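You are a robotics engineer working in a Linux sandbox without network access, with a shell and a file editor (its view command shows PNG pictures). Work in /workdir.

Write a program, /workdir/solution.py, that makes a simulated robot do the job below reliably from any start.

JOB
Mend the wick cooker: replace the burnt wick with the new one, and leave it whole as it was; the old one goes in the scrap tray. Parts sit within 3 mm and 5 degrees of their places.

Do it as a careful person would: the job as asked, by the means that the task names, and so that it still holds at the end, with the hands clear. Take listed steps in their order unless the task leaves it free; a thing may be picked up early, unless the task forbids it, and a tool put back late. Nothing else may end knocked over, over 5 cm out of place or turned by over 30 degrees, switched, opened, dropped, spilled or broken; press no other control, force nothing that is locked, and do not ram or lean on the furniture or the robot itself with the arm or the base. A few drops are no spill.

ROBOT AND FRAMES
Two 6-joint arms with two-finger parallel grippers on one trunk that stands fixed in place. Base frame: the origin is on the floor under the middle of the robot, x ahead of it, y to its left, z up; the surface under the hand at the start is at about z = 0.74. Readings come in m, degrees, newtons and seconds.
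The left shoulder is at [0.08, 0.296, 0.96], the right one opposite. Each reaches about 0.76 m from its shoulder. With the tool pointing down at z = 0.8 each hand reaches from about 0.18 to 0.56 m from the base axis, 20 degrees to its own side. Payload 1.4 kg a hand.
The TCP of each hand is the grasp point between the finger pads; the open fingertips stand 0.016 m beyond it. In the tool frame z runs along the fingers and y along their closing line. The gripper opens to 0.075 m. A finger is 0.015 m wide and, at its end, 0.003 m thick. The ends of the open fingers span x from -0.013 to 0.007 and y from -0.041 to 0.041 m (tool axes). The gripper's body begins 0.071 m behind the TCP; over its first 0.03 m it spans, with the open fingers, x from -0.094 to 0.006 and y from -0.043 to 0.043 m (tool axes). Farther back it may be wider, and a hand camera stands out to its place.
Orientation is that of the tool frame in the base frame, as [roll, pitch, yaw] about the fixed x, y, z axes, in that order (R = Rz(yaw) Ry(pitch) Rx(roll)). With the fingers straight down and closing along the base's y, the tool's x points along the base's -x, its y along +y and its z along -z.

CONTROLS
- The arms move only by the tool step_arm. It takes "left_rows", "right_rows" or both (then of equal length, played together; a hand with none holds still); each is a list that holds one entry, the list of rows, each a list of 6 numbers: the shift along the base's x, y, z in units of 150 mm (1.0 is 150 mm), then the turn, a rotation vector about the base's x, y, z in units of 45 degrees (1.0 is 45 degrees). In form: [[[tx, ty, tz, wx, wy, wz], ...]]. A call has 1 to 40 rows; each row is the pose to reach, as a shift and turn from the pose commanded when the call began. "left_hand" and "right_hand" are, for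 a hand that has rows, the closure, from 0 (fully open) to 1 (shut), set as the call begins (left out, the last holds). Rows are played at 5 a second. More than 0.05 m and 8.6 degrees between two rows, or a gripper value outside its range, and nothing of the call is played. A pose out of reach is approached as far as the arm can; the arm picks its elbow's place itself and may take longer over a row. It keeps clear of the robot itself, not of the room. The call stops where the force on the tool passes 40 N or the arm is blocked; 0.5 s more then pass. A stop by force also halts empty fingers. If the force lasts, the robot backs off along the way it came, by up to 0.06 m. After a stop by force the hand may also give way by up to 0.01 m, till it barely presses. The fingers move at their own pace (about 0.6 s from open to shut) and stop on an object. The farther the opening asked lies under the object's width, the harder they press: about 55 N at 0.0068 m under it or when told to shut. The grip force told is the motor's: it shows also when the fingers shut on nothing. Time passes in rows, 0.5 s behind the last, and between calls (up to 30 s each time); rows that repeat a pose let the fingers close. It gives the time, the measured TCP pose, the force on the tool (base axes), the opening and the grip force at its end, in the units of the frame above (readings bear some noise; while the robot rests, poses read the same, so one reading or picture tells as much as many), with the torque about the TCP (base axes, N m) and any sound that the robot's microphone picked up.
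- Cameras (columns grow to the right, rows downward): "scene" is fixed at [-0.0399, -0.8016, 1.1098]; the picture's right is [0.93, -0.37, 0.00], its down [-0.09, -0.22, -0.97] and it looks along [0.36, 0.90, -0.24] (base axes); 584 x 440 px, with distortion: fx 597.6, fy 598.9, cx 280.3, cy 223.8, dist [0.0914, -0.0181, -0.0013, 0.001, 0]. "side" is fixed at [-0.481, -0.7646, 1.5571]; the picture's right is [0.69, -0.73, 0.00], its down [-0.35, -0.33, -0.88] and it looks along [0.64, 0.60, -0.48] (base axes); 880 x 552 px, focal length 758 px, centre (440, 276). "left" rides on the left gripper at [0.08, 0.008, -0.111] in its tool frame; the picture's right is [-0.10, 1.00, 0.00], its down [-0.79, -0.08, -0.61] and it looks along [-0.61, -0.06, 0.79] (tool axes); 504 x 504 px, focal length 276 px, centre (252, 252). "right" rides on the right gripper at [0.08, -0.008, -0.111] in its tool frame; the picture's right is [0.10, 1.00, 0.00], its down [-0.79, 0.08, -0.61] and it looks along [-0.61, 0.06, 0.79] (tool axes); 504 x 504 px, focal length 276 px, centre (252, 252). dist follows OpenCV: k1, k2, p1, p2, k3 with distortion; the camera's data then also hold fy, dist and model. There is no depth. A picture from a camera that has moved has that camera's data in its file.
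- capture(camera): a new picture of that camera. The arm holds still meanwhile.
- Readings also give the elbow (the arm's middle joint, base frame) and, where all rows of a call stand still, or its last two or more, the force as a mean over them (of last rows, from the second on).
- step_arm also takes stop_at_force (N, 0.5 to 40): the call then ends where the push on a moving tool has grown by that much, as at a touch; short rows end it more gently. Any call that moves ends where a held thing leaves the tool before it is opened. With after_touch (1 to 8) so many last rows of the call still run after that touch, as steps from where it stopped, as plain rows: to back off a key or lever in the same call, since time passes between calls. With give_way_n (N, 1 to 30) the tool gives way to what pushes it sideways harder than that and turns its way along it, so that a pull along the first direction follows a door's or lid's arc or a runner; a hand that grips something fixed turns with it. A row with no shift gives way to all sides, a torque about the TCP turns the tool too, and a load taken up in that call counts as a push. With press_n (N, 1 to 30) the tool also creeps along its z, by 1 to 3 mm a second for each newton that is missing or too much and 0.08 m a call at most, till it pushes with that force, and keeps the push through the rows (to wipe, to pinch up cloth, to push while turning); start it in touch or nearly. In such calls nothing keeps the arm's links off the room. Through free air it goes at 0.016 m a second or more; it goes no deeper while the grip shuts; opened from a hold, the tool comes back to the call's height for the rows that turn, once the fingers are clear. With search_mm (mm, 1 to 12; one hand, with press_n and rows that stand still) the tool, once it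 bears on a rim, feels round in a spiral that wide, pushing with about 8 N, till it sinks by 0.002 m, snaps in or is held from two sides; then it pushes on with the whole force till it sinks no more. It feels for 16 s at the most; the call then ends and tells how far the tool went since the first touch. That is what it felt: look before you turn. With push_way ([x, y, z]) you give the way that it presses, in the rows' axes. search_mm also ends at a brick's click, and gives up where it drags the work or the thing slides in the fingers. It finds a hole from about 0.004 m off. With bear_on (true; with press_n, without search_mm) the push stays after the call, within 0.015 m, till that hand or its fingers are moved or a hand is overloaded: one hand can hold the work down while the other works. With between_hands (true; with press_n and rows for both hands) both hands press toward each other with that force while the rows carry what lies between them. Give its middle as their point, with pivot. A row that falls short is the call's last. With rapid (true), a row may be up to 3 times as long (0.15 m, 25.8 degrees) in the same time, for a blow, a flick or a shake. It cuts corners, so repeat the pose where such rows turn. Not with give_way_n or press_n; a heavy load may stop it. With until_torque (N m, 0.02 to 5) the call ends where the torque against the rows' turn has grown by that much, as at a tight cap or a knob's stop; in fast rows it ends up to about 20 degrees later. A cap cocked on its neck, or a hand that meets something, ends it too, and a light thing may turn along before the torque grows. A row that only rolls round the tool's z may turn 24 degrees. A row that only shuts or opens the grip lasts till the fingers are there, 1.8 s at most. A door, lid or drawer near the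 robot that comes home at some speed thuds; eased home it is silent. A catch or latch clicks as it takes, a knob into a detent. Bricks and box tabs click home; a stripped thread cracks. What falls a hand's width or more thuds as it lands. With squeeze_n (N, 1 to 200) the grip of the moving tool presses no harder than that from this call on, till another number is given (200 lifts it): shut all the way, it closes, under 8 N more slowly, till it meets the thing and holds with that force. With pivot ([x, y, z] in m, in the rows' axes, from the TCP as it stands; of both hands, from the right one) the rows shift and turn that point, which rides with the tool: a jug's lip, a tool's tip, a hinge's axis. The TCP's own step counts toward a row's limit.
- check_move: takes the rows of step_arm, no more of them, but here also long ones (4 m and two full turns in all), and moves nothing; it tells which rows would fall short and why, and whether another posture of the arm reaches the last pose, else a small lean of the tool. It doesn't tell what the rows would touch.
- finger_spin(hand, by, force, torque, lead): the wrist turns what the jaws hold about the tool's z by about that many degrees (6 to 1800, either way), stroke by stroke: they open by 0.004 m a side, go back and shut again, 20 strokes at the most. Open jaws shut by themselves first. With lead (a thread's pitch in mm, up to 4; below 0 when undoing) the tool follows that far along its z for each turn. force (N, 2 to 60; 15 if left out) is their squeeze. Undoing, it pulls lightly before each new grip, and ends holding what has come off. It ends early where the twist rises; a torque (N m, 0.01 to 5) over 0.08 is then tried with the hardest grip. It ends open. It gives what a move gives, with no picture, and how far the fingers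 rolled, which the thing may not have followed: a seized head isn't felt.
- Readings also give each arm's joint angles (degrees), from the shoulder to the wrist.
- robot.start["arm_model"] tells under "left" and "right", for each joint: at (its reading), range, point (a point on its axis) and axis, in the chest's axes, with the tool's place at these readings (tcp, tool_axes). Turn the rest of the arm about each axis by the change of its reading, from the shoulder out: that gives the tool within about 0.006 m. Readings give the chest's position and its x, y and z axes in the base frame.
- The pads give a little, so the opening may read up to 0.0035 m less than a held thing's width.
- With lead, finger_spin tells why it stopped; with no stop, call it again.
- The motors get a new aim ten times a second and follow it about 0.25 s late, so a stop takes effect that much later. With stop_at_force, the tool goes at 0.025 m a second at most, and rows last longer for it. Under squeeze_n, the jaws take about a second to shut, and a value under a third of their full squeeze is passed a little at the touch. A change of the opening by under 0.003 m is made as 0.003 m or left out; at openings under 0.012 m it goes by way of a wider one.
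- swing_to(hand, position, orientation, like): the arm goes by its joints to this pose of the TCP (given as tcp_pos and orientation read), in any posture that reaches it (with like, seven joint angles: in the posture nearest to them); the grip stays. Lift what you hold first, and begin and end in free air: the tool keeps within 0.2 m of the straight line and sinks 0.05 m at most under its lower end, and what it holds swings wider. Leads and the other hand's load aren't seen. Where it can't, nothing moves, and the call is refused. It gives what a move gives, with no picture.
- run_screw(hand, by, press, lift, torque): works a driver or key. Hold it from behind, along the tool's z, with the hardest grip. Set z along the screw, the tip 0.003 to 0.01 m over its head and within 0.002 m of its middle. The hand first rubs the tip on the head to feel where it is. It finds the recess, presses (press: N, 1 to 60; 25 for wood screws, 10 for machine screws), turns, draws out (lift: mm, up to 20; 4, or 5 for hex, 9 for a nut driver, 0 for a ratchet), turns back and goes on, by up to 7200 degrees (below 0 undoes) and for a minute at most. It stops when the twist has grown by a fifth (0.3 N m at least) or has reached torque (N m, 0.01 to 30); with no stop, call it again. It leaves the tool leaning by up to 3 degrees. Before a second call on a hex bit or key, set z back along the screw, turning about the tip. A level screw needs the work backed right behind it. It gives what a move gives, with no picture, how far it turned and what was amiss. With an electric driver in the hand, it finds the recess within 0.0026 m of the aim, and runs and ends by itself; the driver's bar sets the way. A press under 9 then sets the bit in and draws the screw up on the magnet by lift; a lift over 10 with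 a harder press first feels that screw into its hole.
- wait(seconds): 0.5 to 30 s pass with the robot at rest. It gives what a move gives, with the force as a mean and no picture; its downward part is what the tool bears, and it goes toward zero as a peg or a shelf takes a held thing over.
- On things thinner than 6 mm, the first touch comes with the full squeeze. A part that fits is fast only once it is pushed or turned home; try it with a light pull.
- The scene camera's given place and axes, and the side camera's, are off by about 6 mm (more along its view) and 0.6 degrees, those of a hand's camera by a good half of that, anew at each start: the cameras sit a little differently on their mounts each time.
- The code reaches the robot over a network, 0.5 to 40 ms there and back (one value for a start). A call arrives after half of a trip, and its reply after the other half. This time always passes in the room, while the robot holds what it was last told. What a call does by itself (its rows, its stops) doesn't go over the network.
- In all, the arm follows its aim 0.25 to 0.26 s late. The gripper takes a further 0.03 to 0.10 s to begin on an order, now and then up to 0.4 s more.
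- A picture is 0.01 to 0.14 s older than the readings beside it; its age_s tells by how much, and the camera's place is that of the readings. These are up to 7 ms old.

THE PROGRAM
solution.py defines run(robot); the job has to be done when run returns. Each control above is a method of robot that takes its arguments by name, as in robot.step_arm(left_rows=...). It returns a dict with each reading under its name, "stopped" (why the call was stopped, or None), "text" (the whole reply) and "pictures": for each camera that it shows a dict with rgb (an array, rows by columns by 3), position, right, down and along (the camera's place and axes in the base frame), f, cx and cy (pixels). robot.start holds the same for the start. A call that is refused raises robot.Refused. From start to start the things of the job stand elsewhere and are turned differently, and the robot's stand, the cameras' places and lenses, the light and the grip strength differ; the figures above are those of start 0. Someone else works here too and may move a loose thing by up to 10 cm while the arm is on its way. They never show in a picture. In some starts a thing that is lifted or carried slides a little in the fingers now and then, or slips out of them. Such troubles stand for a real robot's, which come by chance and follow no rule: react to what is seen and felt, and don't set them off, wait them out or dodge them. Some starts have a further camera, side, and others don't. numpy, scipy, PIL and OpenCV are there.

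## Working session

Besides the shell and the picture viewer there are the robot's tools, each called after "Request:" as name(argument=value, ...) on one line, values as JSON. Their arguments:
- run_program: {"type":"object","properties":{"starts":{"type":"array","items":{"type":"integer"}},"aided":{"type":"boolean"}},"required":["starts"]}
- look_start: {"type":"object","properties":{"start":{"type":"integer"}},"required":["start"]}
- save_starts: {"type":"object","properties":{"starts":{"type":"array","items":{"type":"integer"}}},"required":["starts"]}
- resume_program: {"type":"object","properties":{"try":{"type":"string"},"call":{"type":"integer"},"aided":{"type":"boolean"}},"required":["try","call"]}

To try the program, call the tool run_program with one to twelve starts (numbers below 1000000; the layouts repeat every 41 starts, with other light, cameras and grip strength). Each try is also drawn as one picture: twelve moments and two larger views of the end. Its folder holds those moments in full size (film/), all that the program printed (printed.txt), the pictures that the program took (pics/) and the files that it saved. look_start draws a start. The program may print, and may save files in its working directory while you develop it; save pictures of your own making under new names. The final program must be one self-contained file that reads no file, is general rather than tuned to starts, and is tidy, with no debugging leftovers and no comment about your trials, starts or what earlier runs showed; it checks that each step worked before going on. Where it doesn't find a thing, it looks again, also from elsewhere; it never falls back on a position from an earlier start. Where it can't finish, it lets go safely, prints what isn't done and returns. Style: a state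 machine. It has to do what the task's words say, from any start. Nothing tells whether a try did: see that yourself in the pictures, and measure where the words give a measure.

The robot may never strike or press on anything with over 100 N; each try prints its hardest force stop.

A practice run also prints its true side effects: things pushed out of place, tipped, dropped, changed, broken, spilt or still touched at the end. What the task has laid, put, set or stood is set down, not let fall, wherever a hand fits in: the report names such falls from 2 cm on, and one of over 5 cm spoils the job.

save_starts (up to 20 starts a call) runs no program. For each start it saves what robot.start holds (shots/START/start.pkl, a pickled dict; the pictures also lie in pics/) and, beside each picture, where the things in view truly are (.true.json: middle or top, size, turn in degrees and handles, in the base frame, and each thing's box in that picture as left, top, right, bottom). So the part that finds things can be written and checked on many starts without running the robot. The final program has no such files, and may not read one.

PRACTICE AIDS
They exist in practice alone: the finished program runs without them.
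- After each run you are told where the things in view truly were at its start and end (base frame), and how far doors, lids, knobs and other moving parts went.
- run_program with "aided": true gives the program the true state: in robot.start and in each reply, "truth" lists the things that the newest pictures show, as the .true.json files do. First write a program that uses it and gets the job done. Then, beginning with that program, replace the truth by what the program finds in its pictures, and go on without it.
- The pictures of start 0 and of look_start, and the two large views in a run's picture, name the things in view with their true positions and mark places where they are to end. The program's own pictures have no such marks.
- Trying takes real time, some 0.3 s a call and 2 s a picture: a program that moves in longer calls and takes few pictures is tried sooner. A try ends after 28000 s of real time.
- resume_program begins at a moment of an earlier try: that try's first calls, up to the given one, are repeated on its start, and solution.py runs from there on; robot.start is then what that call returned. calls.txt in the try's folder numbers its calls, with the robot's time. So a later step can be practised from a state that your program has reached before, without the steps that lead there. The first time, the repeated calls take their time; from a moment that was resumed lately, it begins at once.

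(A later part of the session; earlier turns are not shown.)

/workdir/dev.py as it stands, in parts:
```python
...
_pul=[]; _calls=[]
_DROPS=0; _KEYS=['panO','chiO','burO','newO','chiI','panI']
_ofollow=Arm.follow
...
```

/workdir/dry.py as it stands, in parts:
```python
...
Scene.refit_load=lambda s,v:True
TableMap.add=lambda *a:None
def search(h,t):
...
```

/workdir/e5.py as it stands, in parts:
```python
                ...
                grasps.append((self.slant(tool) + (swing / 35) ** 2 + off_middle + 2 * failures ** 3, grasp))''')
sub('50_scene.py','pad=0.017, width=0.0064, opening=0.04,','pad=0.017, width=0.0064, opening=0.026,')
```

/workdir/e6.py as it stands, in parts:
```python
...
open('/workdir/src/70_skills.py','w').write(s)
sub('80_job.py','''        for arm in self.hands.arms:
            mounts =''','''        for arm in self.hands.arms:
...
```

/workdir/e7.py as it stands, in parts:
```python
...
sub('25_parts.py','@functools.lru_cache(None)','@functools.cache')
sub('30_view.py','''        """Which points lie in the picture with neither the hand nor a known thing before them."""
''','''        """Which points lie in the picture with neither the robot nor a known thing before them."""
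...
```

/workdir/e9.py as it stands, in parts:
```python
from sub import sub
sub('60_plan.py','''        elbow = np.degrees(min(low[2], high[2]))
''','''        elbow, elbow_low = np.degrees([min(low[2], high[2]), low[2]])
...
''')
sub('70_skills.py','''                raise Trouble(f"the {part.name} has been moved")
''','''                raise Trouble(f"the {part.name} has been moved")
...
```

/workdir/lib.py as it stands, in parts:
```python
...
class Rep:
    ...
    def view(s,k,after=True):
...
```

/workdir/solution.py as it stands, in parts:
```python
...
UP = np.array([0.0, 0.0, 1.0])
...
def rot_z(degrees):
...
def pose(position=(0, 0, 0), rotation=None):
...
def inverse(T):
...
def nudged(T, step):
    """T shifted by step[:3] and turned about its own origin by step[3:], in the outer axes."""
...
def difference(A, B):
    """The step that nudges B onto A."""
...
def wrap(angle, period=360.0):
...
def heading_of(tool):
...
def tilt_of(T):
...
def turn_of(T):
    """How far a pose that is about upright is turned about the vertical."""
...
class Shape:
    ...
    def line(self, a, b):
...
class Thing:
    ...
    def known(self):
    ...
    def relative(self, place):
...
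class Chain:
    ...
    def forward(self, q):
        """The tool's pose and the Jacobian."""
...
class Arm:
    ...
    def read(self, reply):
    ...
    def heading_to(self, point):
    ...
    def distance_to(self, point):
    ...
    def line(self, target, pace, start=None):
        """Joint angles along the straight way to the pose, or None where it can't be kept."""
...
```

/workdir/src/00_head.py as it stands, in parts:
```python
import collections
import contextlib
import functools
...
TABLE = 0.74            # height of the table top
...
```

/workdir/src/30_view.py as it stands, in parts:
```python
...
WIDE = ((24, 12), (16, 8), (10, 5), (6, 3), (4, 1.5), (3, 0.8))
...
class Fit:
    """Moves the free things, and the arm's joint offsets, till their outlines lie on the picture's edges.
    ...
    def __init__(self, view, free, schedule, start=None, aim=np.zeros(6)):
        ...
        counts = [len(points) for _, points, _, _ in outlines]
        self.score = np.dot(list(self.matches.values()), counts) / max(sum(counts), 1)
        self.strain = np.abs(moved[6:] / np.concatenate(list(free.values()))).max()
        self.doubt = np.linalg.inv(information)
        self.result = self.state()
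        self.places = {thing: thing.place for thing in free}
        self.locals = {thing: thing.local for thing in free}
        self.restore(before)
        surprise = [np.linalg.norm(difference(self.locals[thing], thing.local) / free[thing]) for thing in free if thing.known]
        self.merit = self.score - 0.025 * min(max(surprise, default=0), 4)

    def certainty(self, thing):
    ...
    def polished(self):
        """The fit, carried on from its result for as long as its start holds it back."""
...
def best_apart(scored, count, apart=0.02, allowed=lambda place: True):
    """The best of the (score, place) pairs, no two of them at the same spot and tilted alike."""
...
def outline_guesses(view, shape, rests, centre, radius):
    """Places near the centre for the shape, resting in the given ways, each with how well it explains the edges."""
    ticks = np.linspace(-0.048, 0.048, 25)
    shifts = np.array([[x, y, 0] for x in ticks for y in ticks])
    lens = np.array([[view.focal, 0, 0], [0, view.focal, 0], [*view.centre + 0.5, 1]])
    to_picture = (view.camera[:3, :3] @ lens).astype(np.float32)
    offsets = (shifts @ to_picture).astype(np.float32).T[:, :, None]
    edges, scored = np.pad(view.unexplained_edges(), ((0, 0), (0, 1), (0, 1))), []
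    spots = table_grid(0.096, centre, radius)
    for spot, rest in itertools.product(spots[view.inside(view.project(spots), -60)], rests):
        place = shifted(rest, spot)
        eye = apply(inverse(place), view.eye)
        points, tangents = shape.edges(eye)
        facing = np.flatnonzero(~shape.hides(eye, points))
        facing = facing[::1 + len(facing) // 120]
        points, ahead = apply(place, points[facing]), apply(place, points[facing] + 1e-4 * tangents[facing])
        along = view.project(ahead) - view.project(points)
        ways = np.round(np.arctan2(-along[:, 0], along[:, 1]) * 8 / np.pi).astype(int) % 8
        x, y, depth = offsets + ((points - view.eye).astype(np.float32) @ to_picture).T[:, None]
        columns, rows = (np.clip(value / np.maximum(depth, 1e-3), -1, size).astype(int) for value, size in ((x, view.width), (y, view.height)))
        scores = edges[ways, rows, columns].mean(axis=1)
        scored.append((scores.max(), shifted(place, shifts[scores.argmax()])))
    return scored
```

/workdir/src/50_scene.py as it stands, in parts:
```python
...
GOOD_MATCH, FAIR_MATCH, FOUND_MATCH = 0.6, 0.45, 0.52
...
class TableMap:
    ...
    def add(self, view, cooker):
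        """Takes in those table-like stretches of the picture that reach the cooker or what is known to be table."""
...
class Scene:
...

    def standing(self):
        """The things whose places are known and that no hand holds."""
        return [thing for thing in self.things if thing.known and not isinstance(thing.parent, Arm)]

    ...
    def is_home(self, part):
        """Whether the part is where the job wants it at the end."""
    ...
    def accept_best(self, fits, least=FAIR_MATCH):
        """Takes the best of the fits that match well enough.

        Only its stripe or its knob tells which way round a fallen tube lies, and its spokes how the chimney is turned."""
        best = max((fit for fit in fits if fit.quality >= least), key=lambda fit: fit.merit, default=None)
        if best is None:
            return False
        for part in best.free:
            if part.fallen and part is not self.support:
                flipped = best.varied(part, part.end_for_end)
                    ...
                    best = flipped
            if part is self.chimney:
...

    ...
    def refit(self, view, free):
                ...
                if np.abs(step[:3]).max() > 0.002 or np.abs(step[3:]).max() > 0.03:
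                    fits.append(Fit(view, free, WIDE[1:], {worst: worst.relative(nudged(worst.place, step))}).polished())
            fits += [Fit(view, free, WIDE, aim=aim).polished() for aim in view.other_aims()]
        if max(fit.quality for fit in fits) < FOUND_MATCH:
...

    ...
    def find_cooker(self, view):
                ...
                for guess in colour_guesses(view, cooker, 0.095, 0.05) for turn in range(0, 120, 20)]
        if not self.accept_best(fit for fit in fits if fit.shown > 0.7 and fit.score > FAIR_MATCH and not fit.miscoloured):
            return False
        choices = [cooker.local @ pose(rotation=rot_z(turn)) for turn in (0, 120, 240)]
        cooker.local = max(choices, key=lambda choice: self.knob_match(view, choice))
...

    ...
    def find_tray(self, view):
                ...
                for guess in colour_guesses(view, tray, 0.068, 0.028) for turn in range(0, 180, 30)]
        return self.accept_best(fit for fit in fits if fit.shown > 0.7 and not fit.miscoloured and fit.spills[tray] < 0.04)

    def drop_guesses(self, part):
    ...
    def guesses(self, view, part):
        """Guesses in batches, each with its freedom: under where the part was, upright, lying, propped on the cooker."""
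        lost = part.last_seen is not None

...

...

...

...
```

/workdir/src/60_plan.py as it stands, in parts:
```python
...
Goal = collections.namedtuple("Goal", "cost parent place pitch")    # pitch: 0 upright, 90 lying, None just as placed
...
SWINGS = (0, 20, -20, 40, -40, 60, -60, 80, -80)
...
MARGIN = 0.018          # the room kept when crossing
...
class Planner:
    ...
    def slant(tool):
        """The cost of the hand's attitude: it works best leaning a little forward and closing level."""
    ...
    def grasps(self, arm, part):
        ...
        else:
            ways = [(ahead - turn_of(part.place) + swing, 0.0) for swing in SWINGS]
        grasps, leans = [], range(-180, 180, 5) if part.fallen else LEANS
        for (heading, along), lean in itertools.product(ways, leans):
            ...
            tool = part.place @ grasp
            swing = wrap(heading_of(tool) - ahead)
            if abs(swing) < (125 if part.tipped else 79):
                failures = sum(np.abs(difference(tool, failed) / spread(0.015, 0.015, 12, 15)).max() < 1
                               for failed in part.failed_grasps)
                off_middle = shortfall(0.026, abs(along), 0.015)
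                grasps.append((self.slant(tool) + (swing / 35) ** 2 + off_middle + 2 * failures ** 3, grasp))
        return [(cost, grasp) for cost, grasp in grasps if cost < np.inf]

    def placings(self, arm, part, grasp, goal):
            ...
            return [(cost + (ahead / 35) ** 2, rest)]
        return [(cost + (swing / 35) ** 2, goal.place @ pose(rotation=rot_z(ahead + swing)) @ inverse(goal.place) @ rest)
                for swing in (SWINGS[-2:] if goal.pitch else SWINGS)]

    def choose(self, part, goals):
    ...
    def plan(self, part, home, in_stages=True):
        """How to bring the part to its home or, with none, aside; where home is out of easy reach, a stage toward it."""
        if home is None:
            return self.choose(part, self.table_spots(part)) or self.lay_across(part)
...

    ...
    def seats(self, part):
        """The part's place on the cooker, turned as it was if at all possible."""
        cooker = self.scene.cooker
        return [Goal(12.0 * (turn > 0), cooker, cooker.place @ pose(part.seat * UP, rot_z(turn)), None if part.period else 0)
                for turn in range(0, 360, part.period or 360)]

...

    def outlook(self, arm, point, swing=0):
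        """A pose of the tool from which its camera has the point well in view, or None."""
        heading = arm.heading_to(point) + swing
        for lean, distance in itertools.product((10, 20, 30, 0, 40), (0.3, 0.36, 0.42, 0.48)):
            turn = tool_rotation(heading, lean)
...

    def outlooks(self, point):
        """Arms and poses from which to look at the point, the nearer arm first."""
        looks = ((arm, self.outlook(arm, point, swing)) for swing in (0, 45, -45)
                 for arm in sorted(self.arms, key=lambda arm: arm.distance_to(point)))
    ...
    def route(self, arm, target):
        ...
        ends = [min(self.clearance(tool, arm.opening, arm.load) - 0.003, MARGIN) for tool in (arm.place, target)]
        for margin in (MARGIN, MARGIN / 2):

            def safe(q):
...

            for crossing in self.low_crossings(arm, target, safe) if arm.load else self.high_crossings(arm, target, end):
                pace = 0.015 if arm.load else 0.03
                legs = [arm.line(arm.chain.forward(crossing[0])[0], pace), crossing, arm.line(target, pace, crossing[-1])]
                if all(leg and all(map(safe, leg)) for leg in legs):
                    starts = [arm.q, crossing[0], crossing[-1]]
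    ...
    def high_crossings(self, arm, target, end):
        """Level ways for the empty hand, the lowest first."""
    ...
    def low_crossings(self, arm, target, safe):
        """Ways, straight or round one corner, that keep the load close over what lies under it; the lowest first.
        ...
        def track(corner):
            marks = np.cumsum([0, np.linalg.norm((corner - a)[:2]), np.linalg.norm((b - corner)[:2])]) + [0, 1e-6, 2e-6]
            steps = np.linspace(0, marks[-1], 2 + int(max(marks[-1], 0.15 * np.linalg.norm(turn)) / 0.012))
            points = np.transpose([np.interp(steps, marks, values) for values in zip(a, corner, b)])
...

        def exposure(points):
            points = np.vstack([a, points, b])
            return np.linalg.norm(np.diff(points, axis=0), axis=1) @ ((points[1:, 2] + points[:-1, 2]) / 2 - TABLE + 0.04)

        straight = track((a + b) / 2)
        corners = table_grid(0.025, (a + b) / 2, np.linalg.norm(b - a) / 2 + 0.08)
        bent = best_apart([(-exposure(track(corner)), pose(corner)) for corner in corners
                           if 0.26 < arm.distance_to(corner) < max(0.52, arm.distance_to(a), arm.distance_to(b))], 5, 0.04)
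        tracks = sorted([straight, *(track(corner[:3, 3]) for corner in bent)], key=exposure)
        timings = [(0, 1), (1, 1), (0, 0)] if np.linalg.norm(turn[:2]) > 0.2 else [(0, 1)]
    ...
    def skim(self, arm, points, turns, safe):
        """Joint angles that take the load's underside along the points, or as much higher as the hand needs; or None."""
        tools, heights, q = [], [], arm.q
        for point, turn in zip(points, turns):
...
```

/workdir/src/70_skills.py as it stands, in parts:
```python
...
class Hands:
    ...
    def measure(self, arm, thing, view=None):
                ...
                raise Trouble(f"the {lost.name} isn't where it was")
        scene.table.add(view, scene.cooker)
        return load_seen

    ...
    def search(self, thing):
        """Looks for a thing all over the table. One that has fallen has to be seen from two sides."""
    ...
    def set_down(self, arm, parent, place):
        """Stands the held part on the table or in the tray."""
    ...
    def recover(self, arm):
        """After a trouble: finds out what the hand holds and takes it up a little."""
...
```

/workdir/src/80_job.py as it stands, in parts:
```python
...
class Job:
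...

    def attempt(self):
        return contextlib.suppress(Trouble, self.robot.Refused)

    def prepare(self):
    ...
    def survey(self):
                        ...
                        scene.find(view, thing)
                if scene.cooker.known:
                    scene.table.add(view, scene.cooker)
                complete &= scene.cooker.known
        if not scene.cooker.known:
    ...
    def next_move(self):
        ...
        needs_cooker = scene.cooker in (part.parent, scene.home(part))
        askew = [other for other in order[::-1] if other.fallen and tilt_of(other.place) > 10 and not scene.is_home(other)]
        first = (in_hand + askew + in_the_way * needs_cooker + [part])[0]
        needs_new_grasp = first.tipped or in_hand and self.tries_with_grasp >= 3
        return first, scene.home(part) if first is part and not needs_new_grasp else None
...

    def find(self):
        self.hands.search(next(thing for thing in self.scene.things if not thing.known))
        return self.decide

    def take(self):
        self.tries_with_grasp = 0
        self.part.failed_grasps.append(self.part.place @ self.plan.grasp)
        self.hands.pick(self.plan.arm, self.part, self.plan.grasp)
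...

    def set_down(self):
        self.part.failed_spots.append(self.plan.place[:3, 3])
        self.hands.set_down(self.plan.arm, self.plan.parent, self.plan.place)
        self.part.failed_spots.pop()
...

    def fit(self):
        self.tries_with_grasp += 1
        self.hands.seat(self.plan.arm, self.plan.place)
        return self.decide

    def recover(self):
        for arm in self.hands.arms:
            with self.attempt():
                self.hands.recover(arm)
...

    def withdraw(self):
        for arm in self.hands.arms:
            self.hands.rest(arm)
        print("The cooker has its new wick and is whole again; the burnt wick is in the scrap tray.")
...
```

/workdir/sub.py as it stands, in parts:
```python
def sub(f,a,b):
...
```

```bash
cd /workdir && cat > mk.sh <<'EOF'
#!/bin/sh
cd /workdir
python3 - "$1" <<'PY'
import glob,sys,ast
text='\n\n\n'.join(open(f).read().strip('\n') for f in sorted(glob.glob('src/*.py')))+'\n'
if sys.argv[1]!='final': text+=open('dev.py').read()
ast.parse(text); open('solution.py','w').write(text); print(text.count('\n'),'lines',sys.argv[1] or 'dev')
PY
EOF
cat > e10.py <<'EOF'
from sub import sub
sub('00_head.py','import collections\n','''"""Mends the wick cooker.

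The pan support and the chimney are set aside, the burnt wick goes into the scrap tray, the new wick onto the wick
tube, and the chimney and the pan support go back as they were.

Things are found by fitting their outlines to the pictures of the hand cameras; the same fits calibrate the arms.
The state machine (Job, at the end) takes each step from where things were last seen, so a part that has slipped
or has been moved is simply sought and taken again.

Lengths are in metres and angles in degrees, except for joint angles and rotation vectors. A pose is a 4 x 4 matrix.
"""

import collections
''')
sub('30_view.py','''        surprise = [np.linalg.norm(difference(self.locals[thing], thing.local) / free[thing]) for thing in free if thing.known]
''','''        surprise = [np.linalg.norm(difference(self.locals[thing], thing.local) / free[thing])
                    for thing in free if thing.known]
''')
sub('30_view.py','''        columns, rows = (np.clip(value / np.maximum(depth, 1e-3), -1, size).astype(int) for value, size in ((x, view.width), (y, view.height)))
''','''        columns, rows = (np.clip(value / np.maximum(depth, 1e-3), -1, size).astype(int)
                         for value, size in ((x, view.width), (y, view.height)))
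''')
sub('50_scene.py','''        Only its stripe or its knob tells which way round a fallen tube lies, and its spokes how the chimney is turned."""
''','''        Only a stripe or knob tells which way round a fallen tube lies, and its spokes how the chimney is turned."""
''')
sub('50_scene.py','''                    fits.append(Fit(view, free, WIDE[1:], {worst: worst.relative(nudged(worst.place, step))}).polished())
''','''                    start = {worst: worst.relative(nudged(worst.place, step))}
                    fits.append(Fit(view, free, WIDE[1:], start).polished())
''')
sub('50_scene.py','''        if not self.accept_best(fit for fit in fits if fit.shown > 0.7 and fit.score > FAIR_MATCH and not fit.miscoloured):
            return False
''','''        fits = [fit for fit in fits if fit.shown > 0.7 and fit.score > FAIR_MATCH and not fit.miscoloured]
        if not self.accept_best(fits):
            return False
''')
sub('50_scene.py','''        return self.accept_best(fit for fit in fits if fit.shown > 0.7 and not fit.miscoloured and fit.spills[tray] < 0.04)
''','''        fits = [fit for fit in fits if fit.shown > 0.7 and fit.spills[tray] < 0.04 and not fit.miscoloured]
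        return self.accept_best(fits)
''')
sub('50_scene.py','''        """Guesses in batches, each with its freedom: under where the part was, upright, lying, propped on the cooker."""
''','''        """Batches of guesses, each with its freedom: under the part's last place, upright, lying, on the cooker."""
''')
sub('50_scene.py','''    def standing(self):
''','''    def map_table(self, view):
        if self.cooker.known:
            self.table.add(view, self.cooker)

    def standing(self):
''')
sub('70_skills.py','        scene.table.add(view, scene.cooker)\n','        scene.map_table(view)\n')
sub('80_job.py','''                if scene.cooker.known:
                    scene.table.add(view, scene.cooker)
''','''                scene.map_table(view)
''')
sub('60_plan.py','''        return [(cost + (swing / 35) ** 2, goal.place @ pose(rotation=rot_z(ahead + swing)) @ inverse(goal.place) @ rest)
                for swing in (SWINGS[-2:] if goal.pitch else SWINGS)]
''','''        local = inverse(goal.place) @ rest
        return [(cost + (aside / 35) ** 2, goal.place @ pose(rotation=rot_z(ahead + aside)) @ local)
                for aside in (SWINGS[-2:] if goal.pitch else SWINGS)]
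''')
sub('60_plan.py','''            ways = [(ahead - turn_of(part.place) + swing, 0.0) for swing in SWINGS]
''','''            ways = [(ahead - turn_of(part.place) + aside, 0.0) for aside in SWINGS]
''')
sub('60_plan.py','''            swing = wrap(heading_of(tool) - ahead)
            if abs(swing) < (125 if part.tipped else 79):
''','''            aside = wrap(heading_of(tool) - ahead)
            if abs(aside) < (125 if part.tipped else 79):
''')
sub('60_plan.py','self.slant(tool) + (swing / 35) ** 2','self.slant(tool) + (aside / 35) ** 2')
sub('60_plan.py','''    def outlook(self, arm, point, swing=0):''','''    def outlook(self, arm, point, aside):''')
sub('60_plan.py','''arm.heading_to(point) + swing
''','''arm.heading_to(point) + aside
''')
sub('60_plan.py','''self.outlook(arm, point, swing)) for swing in (0, 45, -45)''','''self.outlook(arm, point, aside)) for aside in (0, 45, -45)''')
sub('60_plan.py','''        """How to bring the part to its home or, with none, aside; where home is out of easy reach, a stage toward it."""
''','''        """How to bring the part to its home or, with none, aside; if home is out of easy reach, a stage toward it."""
''')
sub('60_plan.py','''        cooker = self.scene.cooker
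        return [Goal(12.0 * (turn > 0), cooker, cooker.place @ pose(part.seat * UP, rot_z(turn)), None if part.period else 0)
''','''        cooker, pitch = self.scene.cooker, None if part.period else 0
        return [Goal(12.0 * (turn > 0), cooker, cooker.place @ pose(part.seat * UP, rot_z(turn)), pitch)
''')
sub('60_plan.py','''            for crossing in self.low_crossings(arm, target, safe) if arm.load else self.high_crossings(arm, target, end):
                pace = 0.015 if arm.load else 0.03
                legs = [arm.line(arm.chain.forward(crossing[0])[0], pace), crossing, arm.line(target, pace, crossing[-1])]
''','''            crossings = self.low_crossings(arm, target, safe) if arm.load else self.high_crossings(arm, target, end)
            for crossing in crossings:
                rise = arm.line(arm.chain.forward(crossing[0])[0], pace)
                legs = [rise, crossing, arm.line(target, pace, crossing[-1])]
''')
sub('60_plan.py','''        for margin in (MARGIN, MARGIN / 2):
''','''        pace = 0.015 if arm.load else 0.03
        for margin in (MARGIN, MARGIN / 2):
''')
sub('60_plan.py','''            marks = np.cumsum([0, np.linalg.norm((corner - a)[:2]), np.linalg.norm((b - corner)[:2])]) + [0, 1e-6, 2e-6]
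''','''            marks = np.cumsum([0, np.linalg.norm((corner - a)[:2]) + 1e-6, np.linalg.norm((b - corner)[:2]) + 1e-6])
''')
sub('60_plan.py','''            return np.linalg.norm(np.diff(points, axis=0), axis=1) @ ((points[1:, 2] + points[:-1, 2]) / 2 - TABLE + 0.04)
''','''            heights = (points[1:, 2] + points[:-1, 2]) / 2 - TABLE
            return np.linalg.norm(np.diff(points, axis=0), axis=1) @ (heights + 0.04)
''')
sub('60_plan.py','''        bent = best_apart([(-exposure(track(corner)), pose(corner)) for corner in corners
                           if 0.26 < arm.distance_to(corner) < max(0.52, arm.distance_to(a), arm.distance_to(b))], 5, 0.04)
''','''        farthest = max(0.52, arm.distance_to(a), arm.distance_to(b))
        bent = best_apart([(-exposure(track(corner)), pose(corner)) for corner in corners
                           if 0.26 < arm.distance_to(corner) < farthest], 5, 0.04)
''')
sub('60_plan.py','''        def exposure(points):
''','''        def exposure(points):
            """The length of a way, weighted by how high it runs."""
''')
sub('60_plan.py','''        """Joint angles that take the load's underside along the points, or as much higher as the hand needs; or None."""
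''','''        """Joint angles that take the load's underside along the points, or as much higher as is safe; or None."""
''')
sub('80_job.py','''        askew = [other for other in order[::-1] if other.fallen and tilt_of(other.place) > 10 and not scene.is_home(other)]
''','''        askew = [other for other in order[::-1]
                 if other.fallen and tilt_of(other.place) > 10 and not scene.is_home(other)]
''')
sub('80_job.py','''    def find(self):
''','''    def find(self):
        """Looks for the first thing whose place isn't known."""
''')
sub('80_job.py','''    def take(self):
''','''    def take(self):
        """Picks the part up; the grasp counts as failed until it has worked."""
''')
sub('80_job.py','''    def set_down(self):
''','''    def set_down(self):
        """Stands the part on the table or in the tray; the spot counts as failed until it has worked."""
''')
sub('80_job.py','''    def fit(self):
''','''    def fit(self):
        """Puts the part in its place on the cooker."""
''')
sub('80_job.py','''    def recover(self):
''','''    def recover(self):
        """After a trouble: takes stock of both hands and goes on from there."""
''')
sub('80_job.py','''    def withdraw(self):
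''','''    def withdraw(self):
        """Takes the hands clear of the finished work."""
''')
sub('80_job.py','''    def attempt(self):
''','''    def attempt(self):
        """A context for steps after which the next one is to be tried whatever came of them."""
''')
EOF
python3 e10.py && ./mk.sh final && awk 'length>120{print FILENAME": "FNR": "length}' src/*.py; sed -i 's/^TableMap.add=lambda \*a:None/Scene.map_table=lambda *a:None/' dry.py; python3 t34.py | tail -1
```

```text
2197 lines final
Counter({12: 32, 14: 9})
```

```bash
cd /workdir && ./mk.sh && (nohup nice python3 dry.py "range(100,130)" chimney 90 > v/dry_ch.txt 2>&1; nohup nice python3 dry.py "range(100,120)" fresh 90 > v/dry_fr.txt 2>&1; nohup nice python3 dry.py "range(100,116)" fresh 180 > v/dry_fr180.txt 2>&1 ) > /dev/null 2>&1 &
sleep 3; cd /workdir; tail -c 300 solution.py | head -3
```

```text
2285 lines dev
s',len(_views),'robot s',_st['t'],'real s',round(_tm.time()-_st['t0']),'cpu',round(_tm.process_time()))
        _pk.dump(dict(views=_views,pulses=_pul,calls=_calls,bare=job.scene.table.bare,start={k:v for k,v in robot.start.items() if k not in('pictures','truth')}),open('rec.pkl','wb')); _L.flush()
```

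Request:
run_program(starts=[307,308,309,310,311,312,313,314,315,316,317,318])

```text
start 307: the program ran to its end; ended at 452 s after 264 calls; force stops 0; side effects: none; picture: runs/025_start307/film.png
truly, at the start (base frame, m): wick cooker middle [0.353, 0.26, 0.816], turned -93.0 degrees; new wick middle [0.482, 0.013, 0.765], turned 92.0 degrees; burner chimney middle [0.361, 0.259, 0.844], turned -93.0 degrees; pan support middle [0.361, 0.259, 0.897], turned -93.0 degrees; burnt wick middle [0.361, 0.259, 0.82], turned -93.0 degrees; stove scrap top [0.3, -0.03, 0.744], turned -90.0 degrees; scrap tray middle [0.3, -0.03, 0.754], turned -90.0 degrees
truly, at the end (base frame, m): wick cooker middle [0.353, 0.26, 0.816], turned -93.0 degrees; new wick middle [0.36, 0.259, 0.82], turned 99.0 degrees; burner chimney middle [0.359, 0.259, 0.844], turned -93.0 degrees; pan support middle [0.362, 0.259, 0.897], turned -93.0 degrees; burnt wick middle [0.299, -0.032, 0.769], turned -120.0 degrees; stove scrap top [0.3, -0.03, 0.744], turned -90.0 degrees
fit: the left arm stopped in row 11 (left hand): the held thing left the tool; the commanded pose is now the measured one
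The cooker has its new wick and is whole again; the burnt wick is in the scrap tray.
calls 264 looks 79 robot s 452.3 real s 545 cpu 39

start 308: the program ran to its end; ended at 381 s after 216 calls; force stops 0; side effects: none; picture: runs/025_start308/film.png
truly, at the start (base frame, m): wick cooker middle [0.448, 0.078, 0.816], turned -145.0 degrees; new wick middle [0.49, -0.205, 0.765], turned -135.0 degrees; burner chimney middle [0.452, 0.072, 0.844], turned -145.0 degrees; pan support middle [0.452, 0.071, 0.897], turned -145.0 degrees; burnt wick middle [0.452, 0.072, 0.82], turned -145.0 degrees; stove scrap top [0.35, -0.23, 0.744], turned -90.0 degrees; scrap tray middle [0.35, -0.23, 0.754], turned -90.0 degrees
truly, at the end (base frame, m): wick cooker middle [0.448, 0.078, 0.816], turned -145.0 degrees; new wick middle [0.453, 0.072, 0.82], turned -105.0 degrees; burner chimney middle [0.453, 0.073, 0.844], turned -145.0 degrees; pan support middle [0.452, 0.071, 0.897], turned -145.0 degrees; burnt wick middle [0.349, -0.23, 0.769], turned -175.0 degrees; stove scrap top [0.35, -0.23, 0.744], turned -90.0 degrees; scrap tray middle [0.35, -0.23, 0.754], turned -90.0 degrees
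The cooker has its new wick and is whole again; the burnt wick is in the scrap tray.
calls 216 looks 69 robot s 381.4 real s 439 cpu 27

start 309: the program ran to its end; ended at 399 s after 217 calls; force stops 0; side effects: none; picture: runs/025_start309/film.png
truly, at the start (base frame, m): wick cooker middle [0.367, 0.006, 0.816], turned -93.0 degrees; new wick middle [0.578, 0.115, 0.765], turned -131.0 degrees; burner chimney middle [0.375, 0.005, 0.844], turned -93.0 degrees; pan support middle [0.375, 0.005, 0.897], turned -93.0 degrees; burnt wick middle [0.375, 0.005, 0.82], turned -93.0 degrees; stove scrap top [0.35, -0.23, 0.744], turned -90.0 degrees; scrap tray middle [0.35, -0.23, 0.754], turned -90.0 degrees
truly, at the end (base frame, m): wick cooker middle [0.367, 0.006, 0.816], turned -93.0 degrees; new wick middle [0.374, 0.006, 0.82], turned -147.0 degrees; burner chimney middle [0.374, 0.005, 0.844], turned -93.0 degrees; pan support middle [0.376, 0.005, 0.897], turned -93.0 degrees; burnt wick middle [0.347, -0.231, 0.769], turned -104.0 degrees; stove scrap top [0.35, -0.23, 0.744], turned -90.0 degrees; scrap tray middle [0.35, -0.23, 0.754], turned -90.0 degrees
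take: the chimney isn't where it was
The cooker has its new wick and is whole again; the burnt wick is in the scrap tray.
calls 217 looks 71 robot s 399.1 real s 466 cpu 29

start 310: the program ran to its end; ended at 451 s after 270 calls; force stops 0; side effects: none; picture: runs/025_start310/film.png
truly, at the start (base frame, m): wick cooker middle [0.499, 0.167, 0.816], turned -119.0 degrees; new wick middle [0.644, -0.14, 0.765], turned 73.0 degrees; burner chimney middle [0.506, 0.164, 0.844], turned -119.0 degrees; pan support middle [0.506, 0.164, 0.897], turned -119.0 degrees; burnt wick middle [0.506, 0.164, 0.82], turned -119.0 degrees; stove scrap top [0.4, -0.18, 0.744], turned -90.0 degrees; scrap tray middle [0.4, -0.18, 0.754], turned -90.0 degrees
truly, at the end (base frame, m): wick cooker middle [0.499, 0.167, 0.816], turned -119.0 degrees; new wick middle [0.506, 0.164, 0.82], turned 135.0 degrees; burner chimney middle [0.506, 0.164, 0.844], turned -119.0 degrees; pan support middle [0.506, 0.163, 0.897], turned -118.0 degrees; burnt wick middle [0.402, -0.182, 0.769], turned -178.0 degrees; stove scrap top [0.4, -0.18, 0.744], turned -90.0 degrees; scrap tray middle [0.4, -0.18, 0.754], turned -90.0 degrees
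The cooker has its new wick and is whole again; the burnt wick is in the scrap tray.
calls 270 looks 83 robot s 451.1 real s 558 cpu 31

start 311: the program ran to its end; ended at 509 s after 281 calls; force stops 0; side effects: none; picture: runs/025_start311/film.png
truly, at the start (base frame, m): wick cooker middle [0.509, 0.103, 0.816], turned -50.0 degrees; new wick middle [0.636, -0.171, 0.765], turned -2.0 degrees; burner chimney middle [0.514, 0.108, 0.844], turned -50.0 degrees; pan support middle [0.515, 0.108, 0.897], turned -50.0 degrees; burnt wick middle [0.514, 0.108, 0.82], turned -50.0 degrees; stove scrap top [0.4, -0.13, 0.744], turned -90.0 degrees; scrap tray middle [0.4, -0.13, 0.754], turned -90.0 degrees
truly, at the end (base frame, m): wick cooker middle [0.509, 0.103, 0.816], turned -50.0 degrees; new wick middle [0.515, 0.108, 0.82], turned 40.0 degrees; burner chimney middle [0.514, 0.109, 0.844], turned -50.0 degrees; pan support middle [0.514, 0.109, 0.897], turned -50.0 degrees; burnt wick middle [0.4, -0.13, 0.769], turned -58.0 degrees; stove scrap top [0.4, -0.13, 0.744], turned -90.0 degrees
take: the new wick isn't where it was
The cooker has its new wick and is whole again; the burnt wick is in the scrap tray.
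calls 281 looks 85 robot s 508.6 real s 611 cpu 49

start 312: the program ran to its end; ended at 469 s after 249 calls; force stops 0; side effects: none; picture: runs/025_start312/film.png
truly, at the start (base frame, m): wick cooker middle [0.429, 0.073, 0.816], turned -112.0 degrees; new wick middle [0.619, -0.18, 0.765], turned 61.0 degrees; burner chimney middle [0.435, 0.07, 0.844], turned -112.0 degrees; pan support middle [0.436, 0.07, 0.897], turned -112.0 degrees; burnt wick middle [0.435, 0.07, 0.82], turned -112.0 degrees; stove scrap top [0.4, -0.18, 0.744], turned -90.0 degrees; scrap tray middle [0.4, -0.18, 0.754], turned -90.0 degrees
truly, at the end (base frame, m): wick cooker middle [0.429, 0.073, 0.816], turned -112.0 degrees; new wick middle [0.436, 0.07, 0.82], turned 114.0 degrees; burner chimney middle [0.435, 0.071, 0.844], turned -112.0 degrees; pan support middle [0.437, 0.069, 0.897], turned -112.0 degrees; burnt wick middle [0.4, -0.181, 0.769], turned -135.0 degrees; stove scrap top [0.4, -0.18, 0.744], turned -90.0 degrees; scrap tray middle [0.4, -0.18, 0.754], turned -90.0 degrees
take: the right arm stopped in row 15 (right hand): the held thing left the tool; the commanded pose is now the measured one
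The cooker has its new wick and is whole again; the burnt wick is in the scrap tray.
calls 249 looks 78 robot s 468.6 real s 549 cpu 44

start 313: the program ran to its end; ended at 418 s after 240 calls; force stops 0; side effects: none; picture: runs/025_start313/film.png
truly, at the start (base frame, m): wick cooker middle [0.446, 0.189, 0.816], turned -58.0 degrees; new wick middle [0.588, -0.174, 0.765], turned -84.0 degrees; burner chimney middle [0.452, 0.193, 0.844], turned -58.0 degrees; pan support middle [0.453, 0.193, 0.897], turned -58.0 degrees; burnt wick middle [0.452, 0.193, 0.82], turned -58.0 degrees; stove scrap top [0.35, -0.13, 0.744], turned -90.0 degrees; scrap tray middle [0.35, -0.13, 0.754], turned -90.0 degrees
truly, at the end (base frame, m): wick cooker middle [0.446, 0.189, 0.816], turned -58.0 degrees; new wick middle [0.452, 0.193, 0.82], turned -20.0 degrees; burner chimney middle [0.451, 0.192, 0.844], turned -58.0 degrees; pan support middle [0.452, 0.193, 0.897], turned -58.0 degrees; burnt wick middle [0.349, -0.131, 0.769], turned -115.0 degrees; stove scrap top [0.35, -0.13, 0.744], turned -90.0 degrees
The cooker has its new wick and is whole again; the burnt wick is in the scrap tray.
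calls 240 looks 78 robot s 418.0 real s 507 cpu 30

start 314: the program ran to its end; ended at 454 s after 262 calls; force stops 0; side effects: none; picture: runs/025_start314/film.png
truly, at the start (base frame, m): wick cooker middle [0.444, 0.143, 0.816], turned -39.0 degrees; new wick middle [0.52, -0.148, 0.765], turned -173.0 degrees; burner chimney middle [0.449, 0.148, 0.844], turned -39.0 degrees; pan support middle [0.449, 0.149, 0.897], turned -39.0 degrees; burnt wick middle [0.449, 0.148, 0.82], turned -39.0 degrees; stove scrap top [0.4, -0.18, 0.744], turned -90.0 degrees; scrap tray middle [0.4, -0.18, 0.754], turned -90.0 degrees
truly, at the end (base frame, m): wick cooker middle [0.444, 0.143, 0.816], turned -39.0 degrees; new wick middle [0.45, 0.149, 0.82], turned -133.0 degrees; burner chimney middle [0.45, 0.149, 0.844], turned -39.0 degrees; pan support middle [0.449, 0.149, 0.897], turned -39.0 degrees; burnt wick middle [0.401, -0.181, 0.769], turned -52.0 degrees; stove scrap top [0.4, -0.18, 0.744], turned -90.0 degrees; scrap tray middle [0.4, -0.18, 0.754], turned -90.0 degrees
take: the new wick isn't where it was
The cooker has its new wick and is whole again; the burnt wick is in the scrap tray.
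calls 262 looks 81 robot s 453.9 real s 537 cpu 34

start 315: the program ran to its end; ended at 439 s after 238 calls; force stops 0; side effects: none; picture: runs/025_start315/film.png
truly, at the start (base frame, m): wick cooker middle [0.344, 0.127, 0.816], turned -49.0 degrees; new wick middle [0.475, -0.167, 0.765], turned 81.0 degrees; burner chimney middle [0.349, 0.132, 0.844], turned -49.0 degrees; pan support middle [0.35, 0.133, 0.897], turned -49.0 degrees; burnt wick middle [0.349, 0.132, 0.82], turned -49.0 degrees; stove scrap top [0.3, -0.18, 0.744], turned -90.0 degrees; scrap tray middle [0.3, -0.18, 0.754], turned -90.0 degrees
truly, at the end (base frame, m): wick cooker middle [0.344, 0.127, 0.816], turned -49.0 degrees; new wick middle [0.35, 0.132, 0.82], turned 114.0 degrees; burner chimney middle [0.348, 0.132, 0.844], turned -49.0 degrees; pan support middle [0.35, 0.132, 0.897], turned -49.0 degrees; burnt wick middle [0.299, -0.181, 0.769], turned -63.0 degrees; stove scrap top [0.3, -0.18, 0.744], turned -90.0 degrees; scrap tray middle [0.3, -0.18, 0.754], turned -90.0 degrees
fit: the right arm stopped in row 8 (right hand): the held thing left the tool; the commanded pose is now the measured one
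The cooker has its new wick and is whole again; the burnt wick is in the scrap tray.
calls 238 looks 76 robot s 439.2 real s 518 cpu 30

start 316: the program ran to its end; ended at 475 s after 265 calls; force stops 0; side effects: none; picture: runs/025_start316/film.png
truly, at the start (base frame, m): wick cooker middle [0.48, 0.167, 0.816], turned -129.0 degrees; new wick middle [0.625, -0.061, 0.765], turned -176.0 degrees; burner chimney middle [0.486, 0.163, 0.844], turned -129.0 degrees; pan support middle [0.487, 0.162, 0.897], turned -129.0 degrees; burnt wick middle [0.486, 0.163, 0.82], turned -129.0 degrees; stove scrap top [0.4, -0.18, 0.744], turned -90.0 degrees; scrap tray middle [0.4, -0.18, 0.754], turned -90.0 degrees
truly, at the end (base frame, m): wick cooker middle [0.48, 0.167, 0.816], turned -129.0 degrees; new wick middle [0.486, 0.162, 0.82], turned -138.0 degrees; burner chimney middle [0.486, 0.163, 0.844], turned -129.0 degrees; pan support middle [0.487, 0.163, 0.897], turned -128.0 degrees; burnt wick middle [0.402, -0.181, 0.769], turned -166.0 degrees; stove scrap top [0.4, -0.18, 0.744], turned -90.0 degrees; scrap tray middle [0.4, -0.18, 0.754], turned -90.0 degrees
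set_down: the right arm stopped in row 14 (right hand): the held thing left the tool; the commanded pose is now the measured one
fit: the left arm stopped in row 8 (left hand): the held thing left the tool; the commanded pose is now the measured one
The cooker has its new wick and is whole again; the burnt wick is in the scrap tray.
calls 265 looks 83 robot s 475.0 real s 548 cpu 39

start 317: the program ran to its end; ended at 435 s after 253 calls; force stops 0; side effects: none; picture: runs/025_start317/film.png
truly, at the start (base frame, m): wick cooker middle [0.498, 0.172, 0.816], turned -82.0 degrees; new wick middle [0.568, -0.121, 0.765], turned -50.0 degrees; burner chimney middle [0.505, 0.173, 0.844], turned -82.0 degrees; pan support middle [0.506, 0.173, 0.897], turned -82.0 degrees; burnt wick middle [0.505, 0.173, 0.82], turned -82.0 degrees; stove scrap top [0.4, -0.13, 0.744], turned -90.0 degrees; scrap tray middle [0.4, -0.13, 0.754], turned -90.0 degrees
truly, at the end (base frame, m): wick cooker middle [0.498, 0.172, 0.816], turned -82.0 degrees; new wick middle [0.505, 0.172, 0.82], turned -29.0 degrees; burner chimney middle [0.505, 0.173, 0.844], turned -83.0 degrees; pan support middle [0.505, 0.174, 0.897], turned -82.0 degrees; burnt wick middle [0.396, -0.131, 0.769], turned -117.0 degrees; stove scrap top [0.4, -0.13, 0.744], turned -90.0 degrees
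take: the chimney has been moved
The cooker has its new wick and is whole again; the burnt wick is in the scrap tray.
calls 253 looks 81 robot s 435.5 real s 524 cpu 34

start 318: the program ran to its end; ended at 370 s after 217 calls; force stops 0; side effects: none; picture: runs/025_start318/film.png
truly, at the start (base frame, m): wick cooker middle [0.466, 0.261, 0.816], turned -39.0 degrees; new wick middle [0.547, 0.009, 0.765], turned -40.0 degrees; burner chimney middle [0.471, 0.267, 0.844], turned -39.0 degrees; pan support middle [0.471, 0.267, 0.897], turned -39.0 degrees; burnt wick middle [0.471, 0.267, 0.82], turned -39.0 degrees; stove scrap top [0.4, -0.13, 0.744], turned -90.0 degrees; scrap tray middle [0.4, -0.13, 0.754], turned -90.0 degrees
truly, at the end (base frame, m): wick cooker middle [0.466, 0.261, 0.816], turned -39.0 degrees; new wick middle [0.47, 0.267, 0.82], turned 5.0 degrees; burner chimney middle [0.47, 0.267, 0.844], turned -39.0 degrees; pan support middle [0.47, 0.267, 0.897], turned -39.0 degrees; burnt wick middle [0.402, -0.13, 0.769], turned -105.0 degrees; stove scrap top [0.4, -0.13, 0.744], turned -90.0 degrees
take: the chimney isn't where it was
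The cooker has its new wick and is whole again; the burnt wick is in the scrap tray.
calls 217 looks 72 robot s 369.6 real s 454 cpu 29
```

```bash
cd /workdir && cat > t35.py <<'EOF'
import re,sys,glob
for d in sorted(glob.glob(f'runs/{sys.argv[1]}*')):
    L=open(d+'/log.txt').read().split('\n')
    for i,l in enumerate(L):
        m=re.search(r"TROUBLE the (.*) (isn't where it was|has been moved)",l)
        if m:
            pat=re.escape(m[1])+r' q\S+ (?:d\[[^]]*\] )?at\[([^]]*)\]'
            b=[x for x in (re.search(pat,k) for k in L[:i-1]) if x]; a=[x for x in (re.search(pat,k) for k in L[i:]) if x]
            print(d[5:],l.split()[0],m[1],'before',b[-1][1] if b else None,'after',[x[1] for x in a[:3]])
    q=[float(x) for l in L for x in re.findall(r' q(\d\.\d\d)',l)]
    nf=sum('nofit' in l and '[]' not in l for l in L)
    if nf: print(d[5:],'nofits',nf)
EOF
python3 t35.py 025 | sed -E 's/ +/ /g'; for f in v/dry_ch.txt v/dry_fr.txt v/dry_fr180.txt; do echo $f $(grep -c OK $f)/$(wc -l < $f); grep FAIL $f | cut -c1-210; done
```

```text
025_start309 [138 chimney before 544.1 -124.8 after ['539.9 -48.5', '540.8 -48.6', '540.8 -48.0']
025_start309 nofits 1
025_start311 [122 new wick before 635.8 -173.5 after ['600.8 -227.2', '603.4 -227.5', '604.2 -228.2']
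025_start311 nofits 1
025_start314 [104 new wick before 517.5 -155.5 after ['511.1 -239.9', '512.3 -239.6', '513.5 -239.6']
025_start314 nofits 1
025_start317 [165 chimney before 348.8 101.6 after ['350.4 156.9', '351.0 157.2', '351.5 156.9']
025_start318 [140 chimney before 349.3 134.0 after ['386.0 42.1', '385.0 41.3', '385.4 40.9']
025_start318 nofits 1
v/dry_ch.txt 21/30
103 FAIL 25s at[ 595 -107] axis-7 gap40 chi:NONE 5 {'reconsider: there is no way to move the ch': 4}
106 FAIL 18s at[653 158] axis-38 gap7 chi:NONE 5 {'reconsider: there is no way to move the ch': 4}
107 FAIL 16s at[568 187] axis13 gap6 chi:NONE 5 {'reconsider: there is no way to move the ch': 4}
112 FAIL 28s at[573 -43] axis-52 gap5 chi:NONE 5 {'reconsider: there is no way to move the ch': 4}
113 FAIL 26s at[555 420] axis-104 gap26 chi:NONE 5 {'reconsider: there is no way to move the ch': 4}
114 FAIL 29s at[215  20] axis-132 gap40 chi:NONE 5 {'reconsider: there is no way to move the ch': 4}
116 FAIL 14s at[558 243] axis7 gap40 chi:NONE 5 {'reconsider: there is no way to move the ch': 4}
124 FAIL 22s at[342  90] axis-143 gap40 chi:NONE 5 {'reconsider: there is no way to move the ch': 4}
128 FAIL 26s at[619 314] axis140 gap16 chi:NONE 5 {'reconsider: there is no way to move the ch': 4}
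v/dry_fr.txt 18/20
106 FAIL 59s at[653 158] axis-32 gap18 new<l(l46,t90,c33) new<l(l46,t90,c35) new<l(l46,t90,c49) new<l(l46,t90,c87) new<l(l46,t90,c161) new<l(l46,t90,c283) new<l(l46,t90,c465) new<l(l46,t90,c719) 13 {'take: the 
110 FAIL 7s at[308 -40] axis74 gap30 new<l(l55,t0,c48) new:NONE 7 {'reconsider: there is no way to move the ne': 4}
v/dry_fr180.txt 0/0
```

```bash
cd /workdir && pkill -f dry.py; sed -i 's/^_DROPS=0/_DROPS=1/' dev.py && ./mk.sh && rm -rf old/src4 && mkdir old/src4 && cp src/*.py old/src4/
```

```text
2285 lines dev
```

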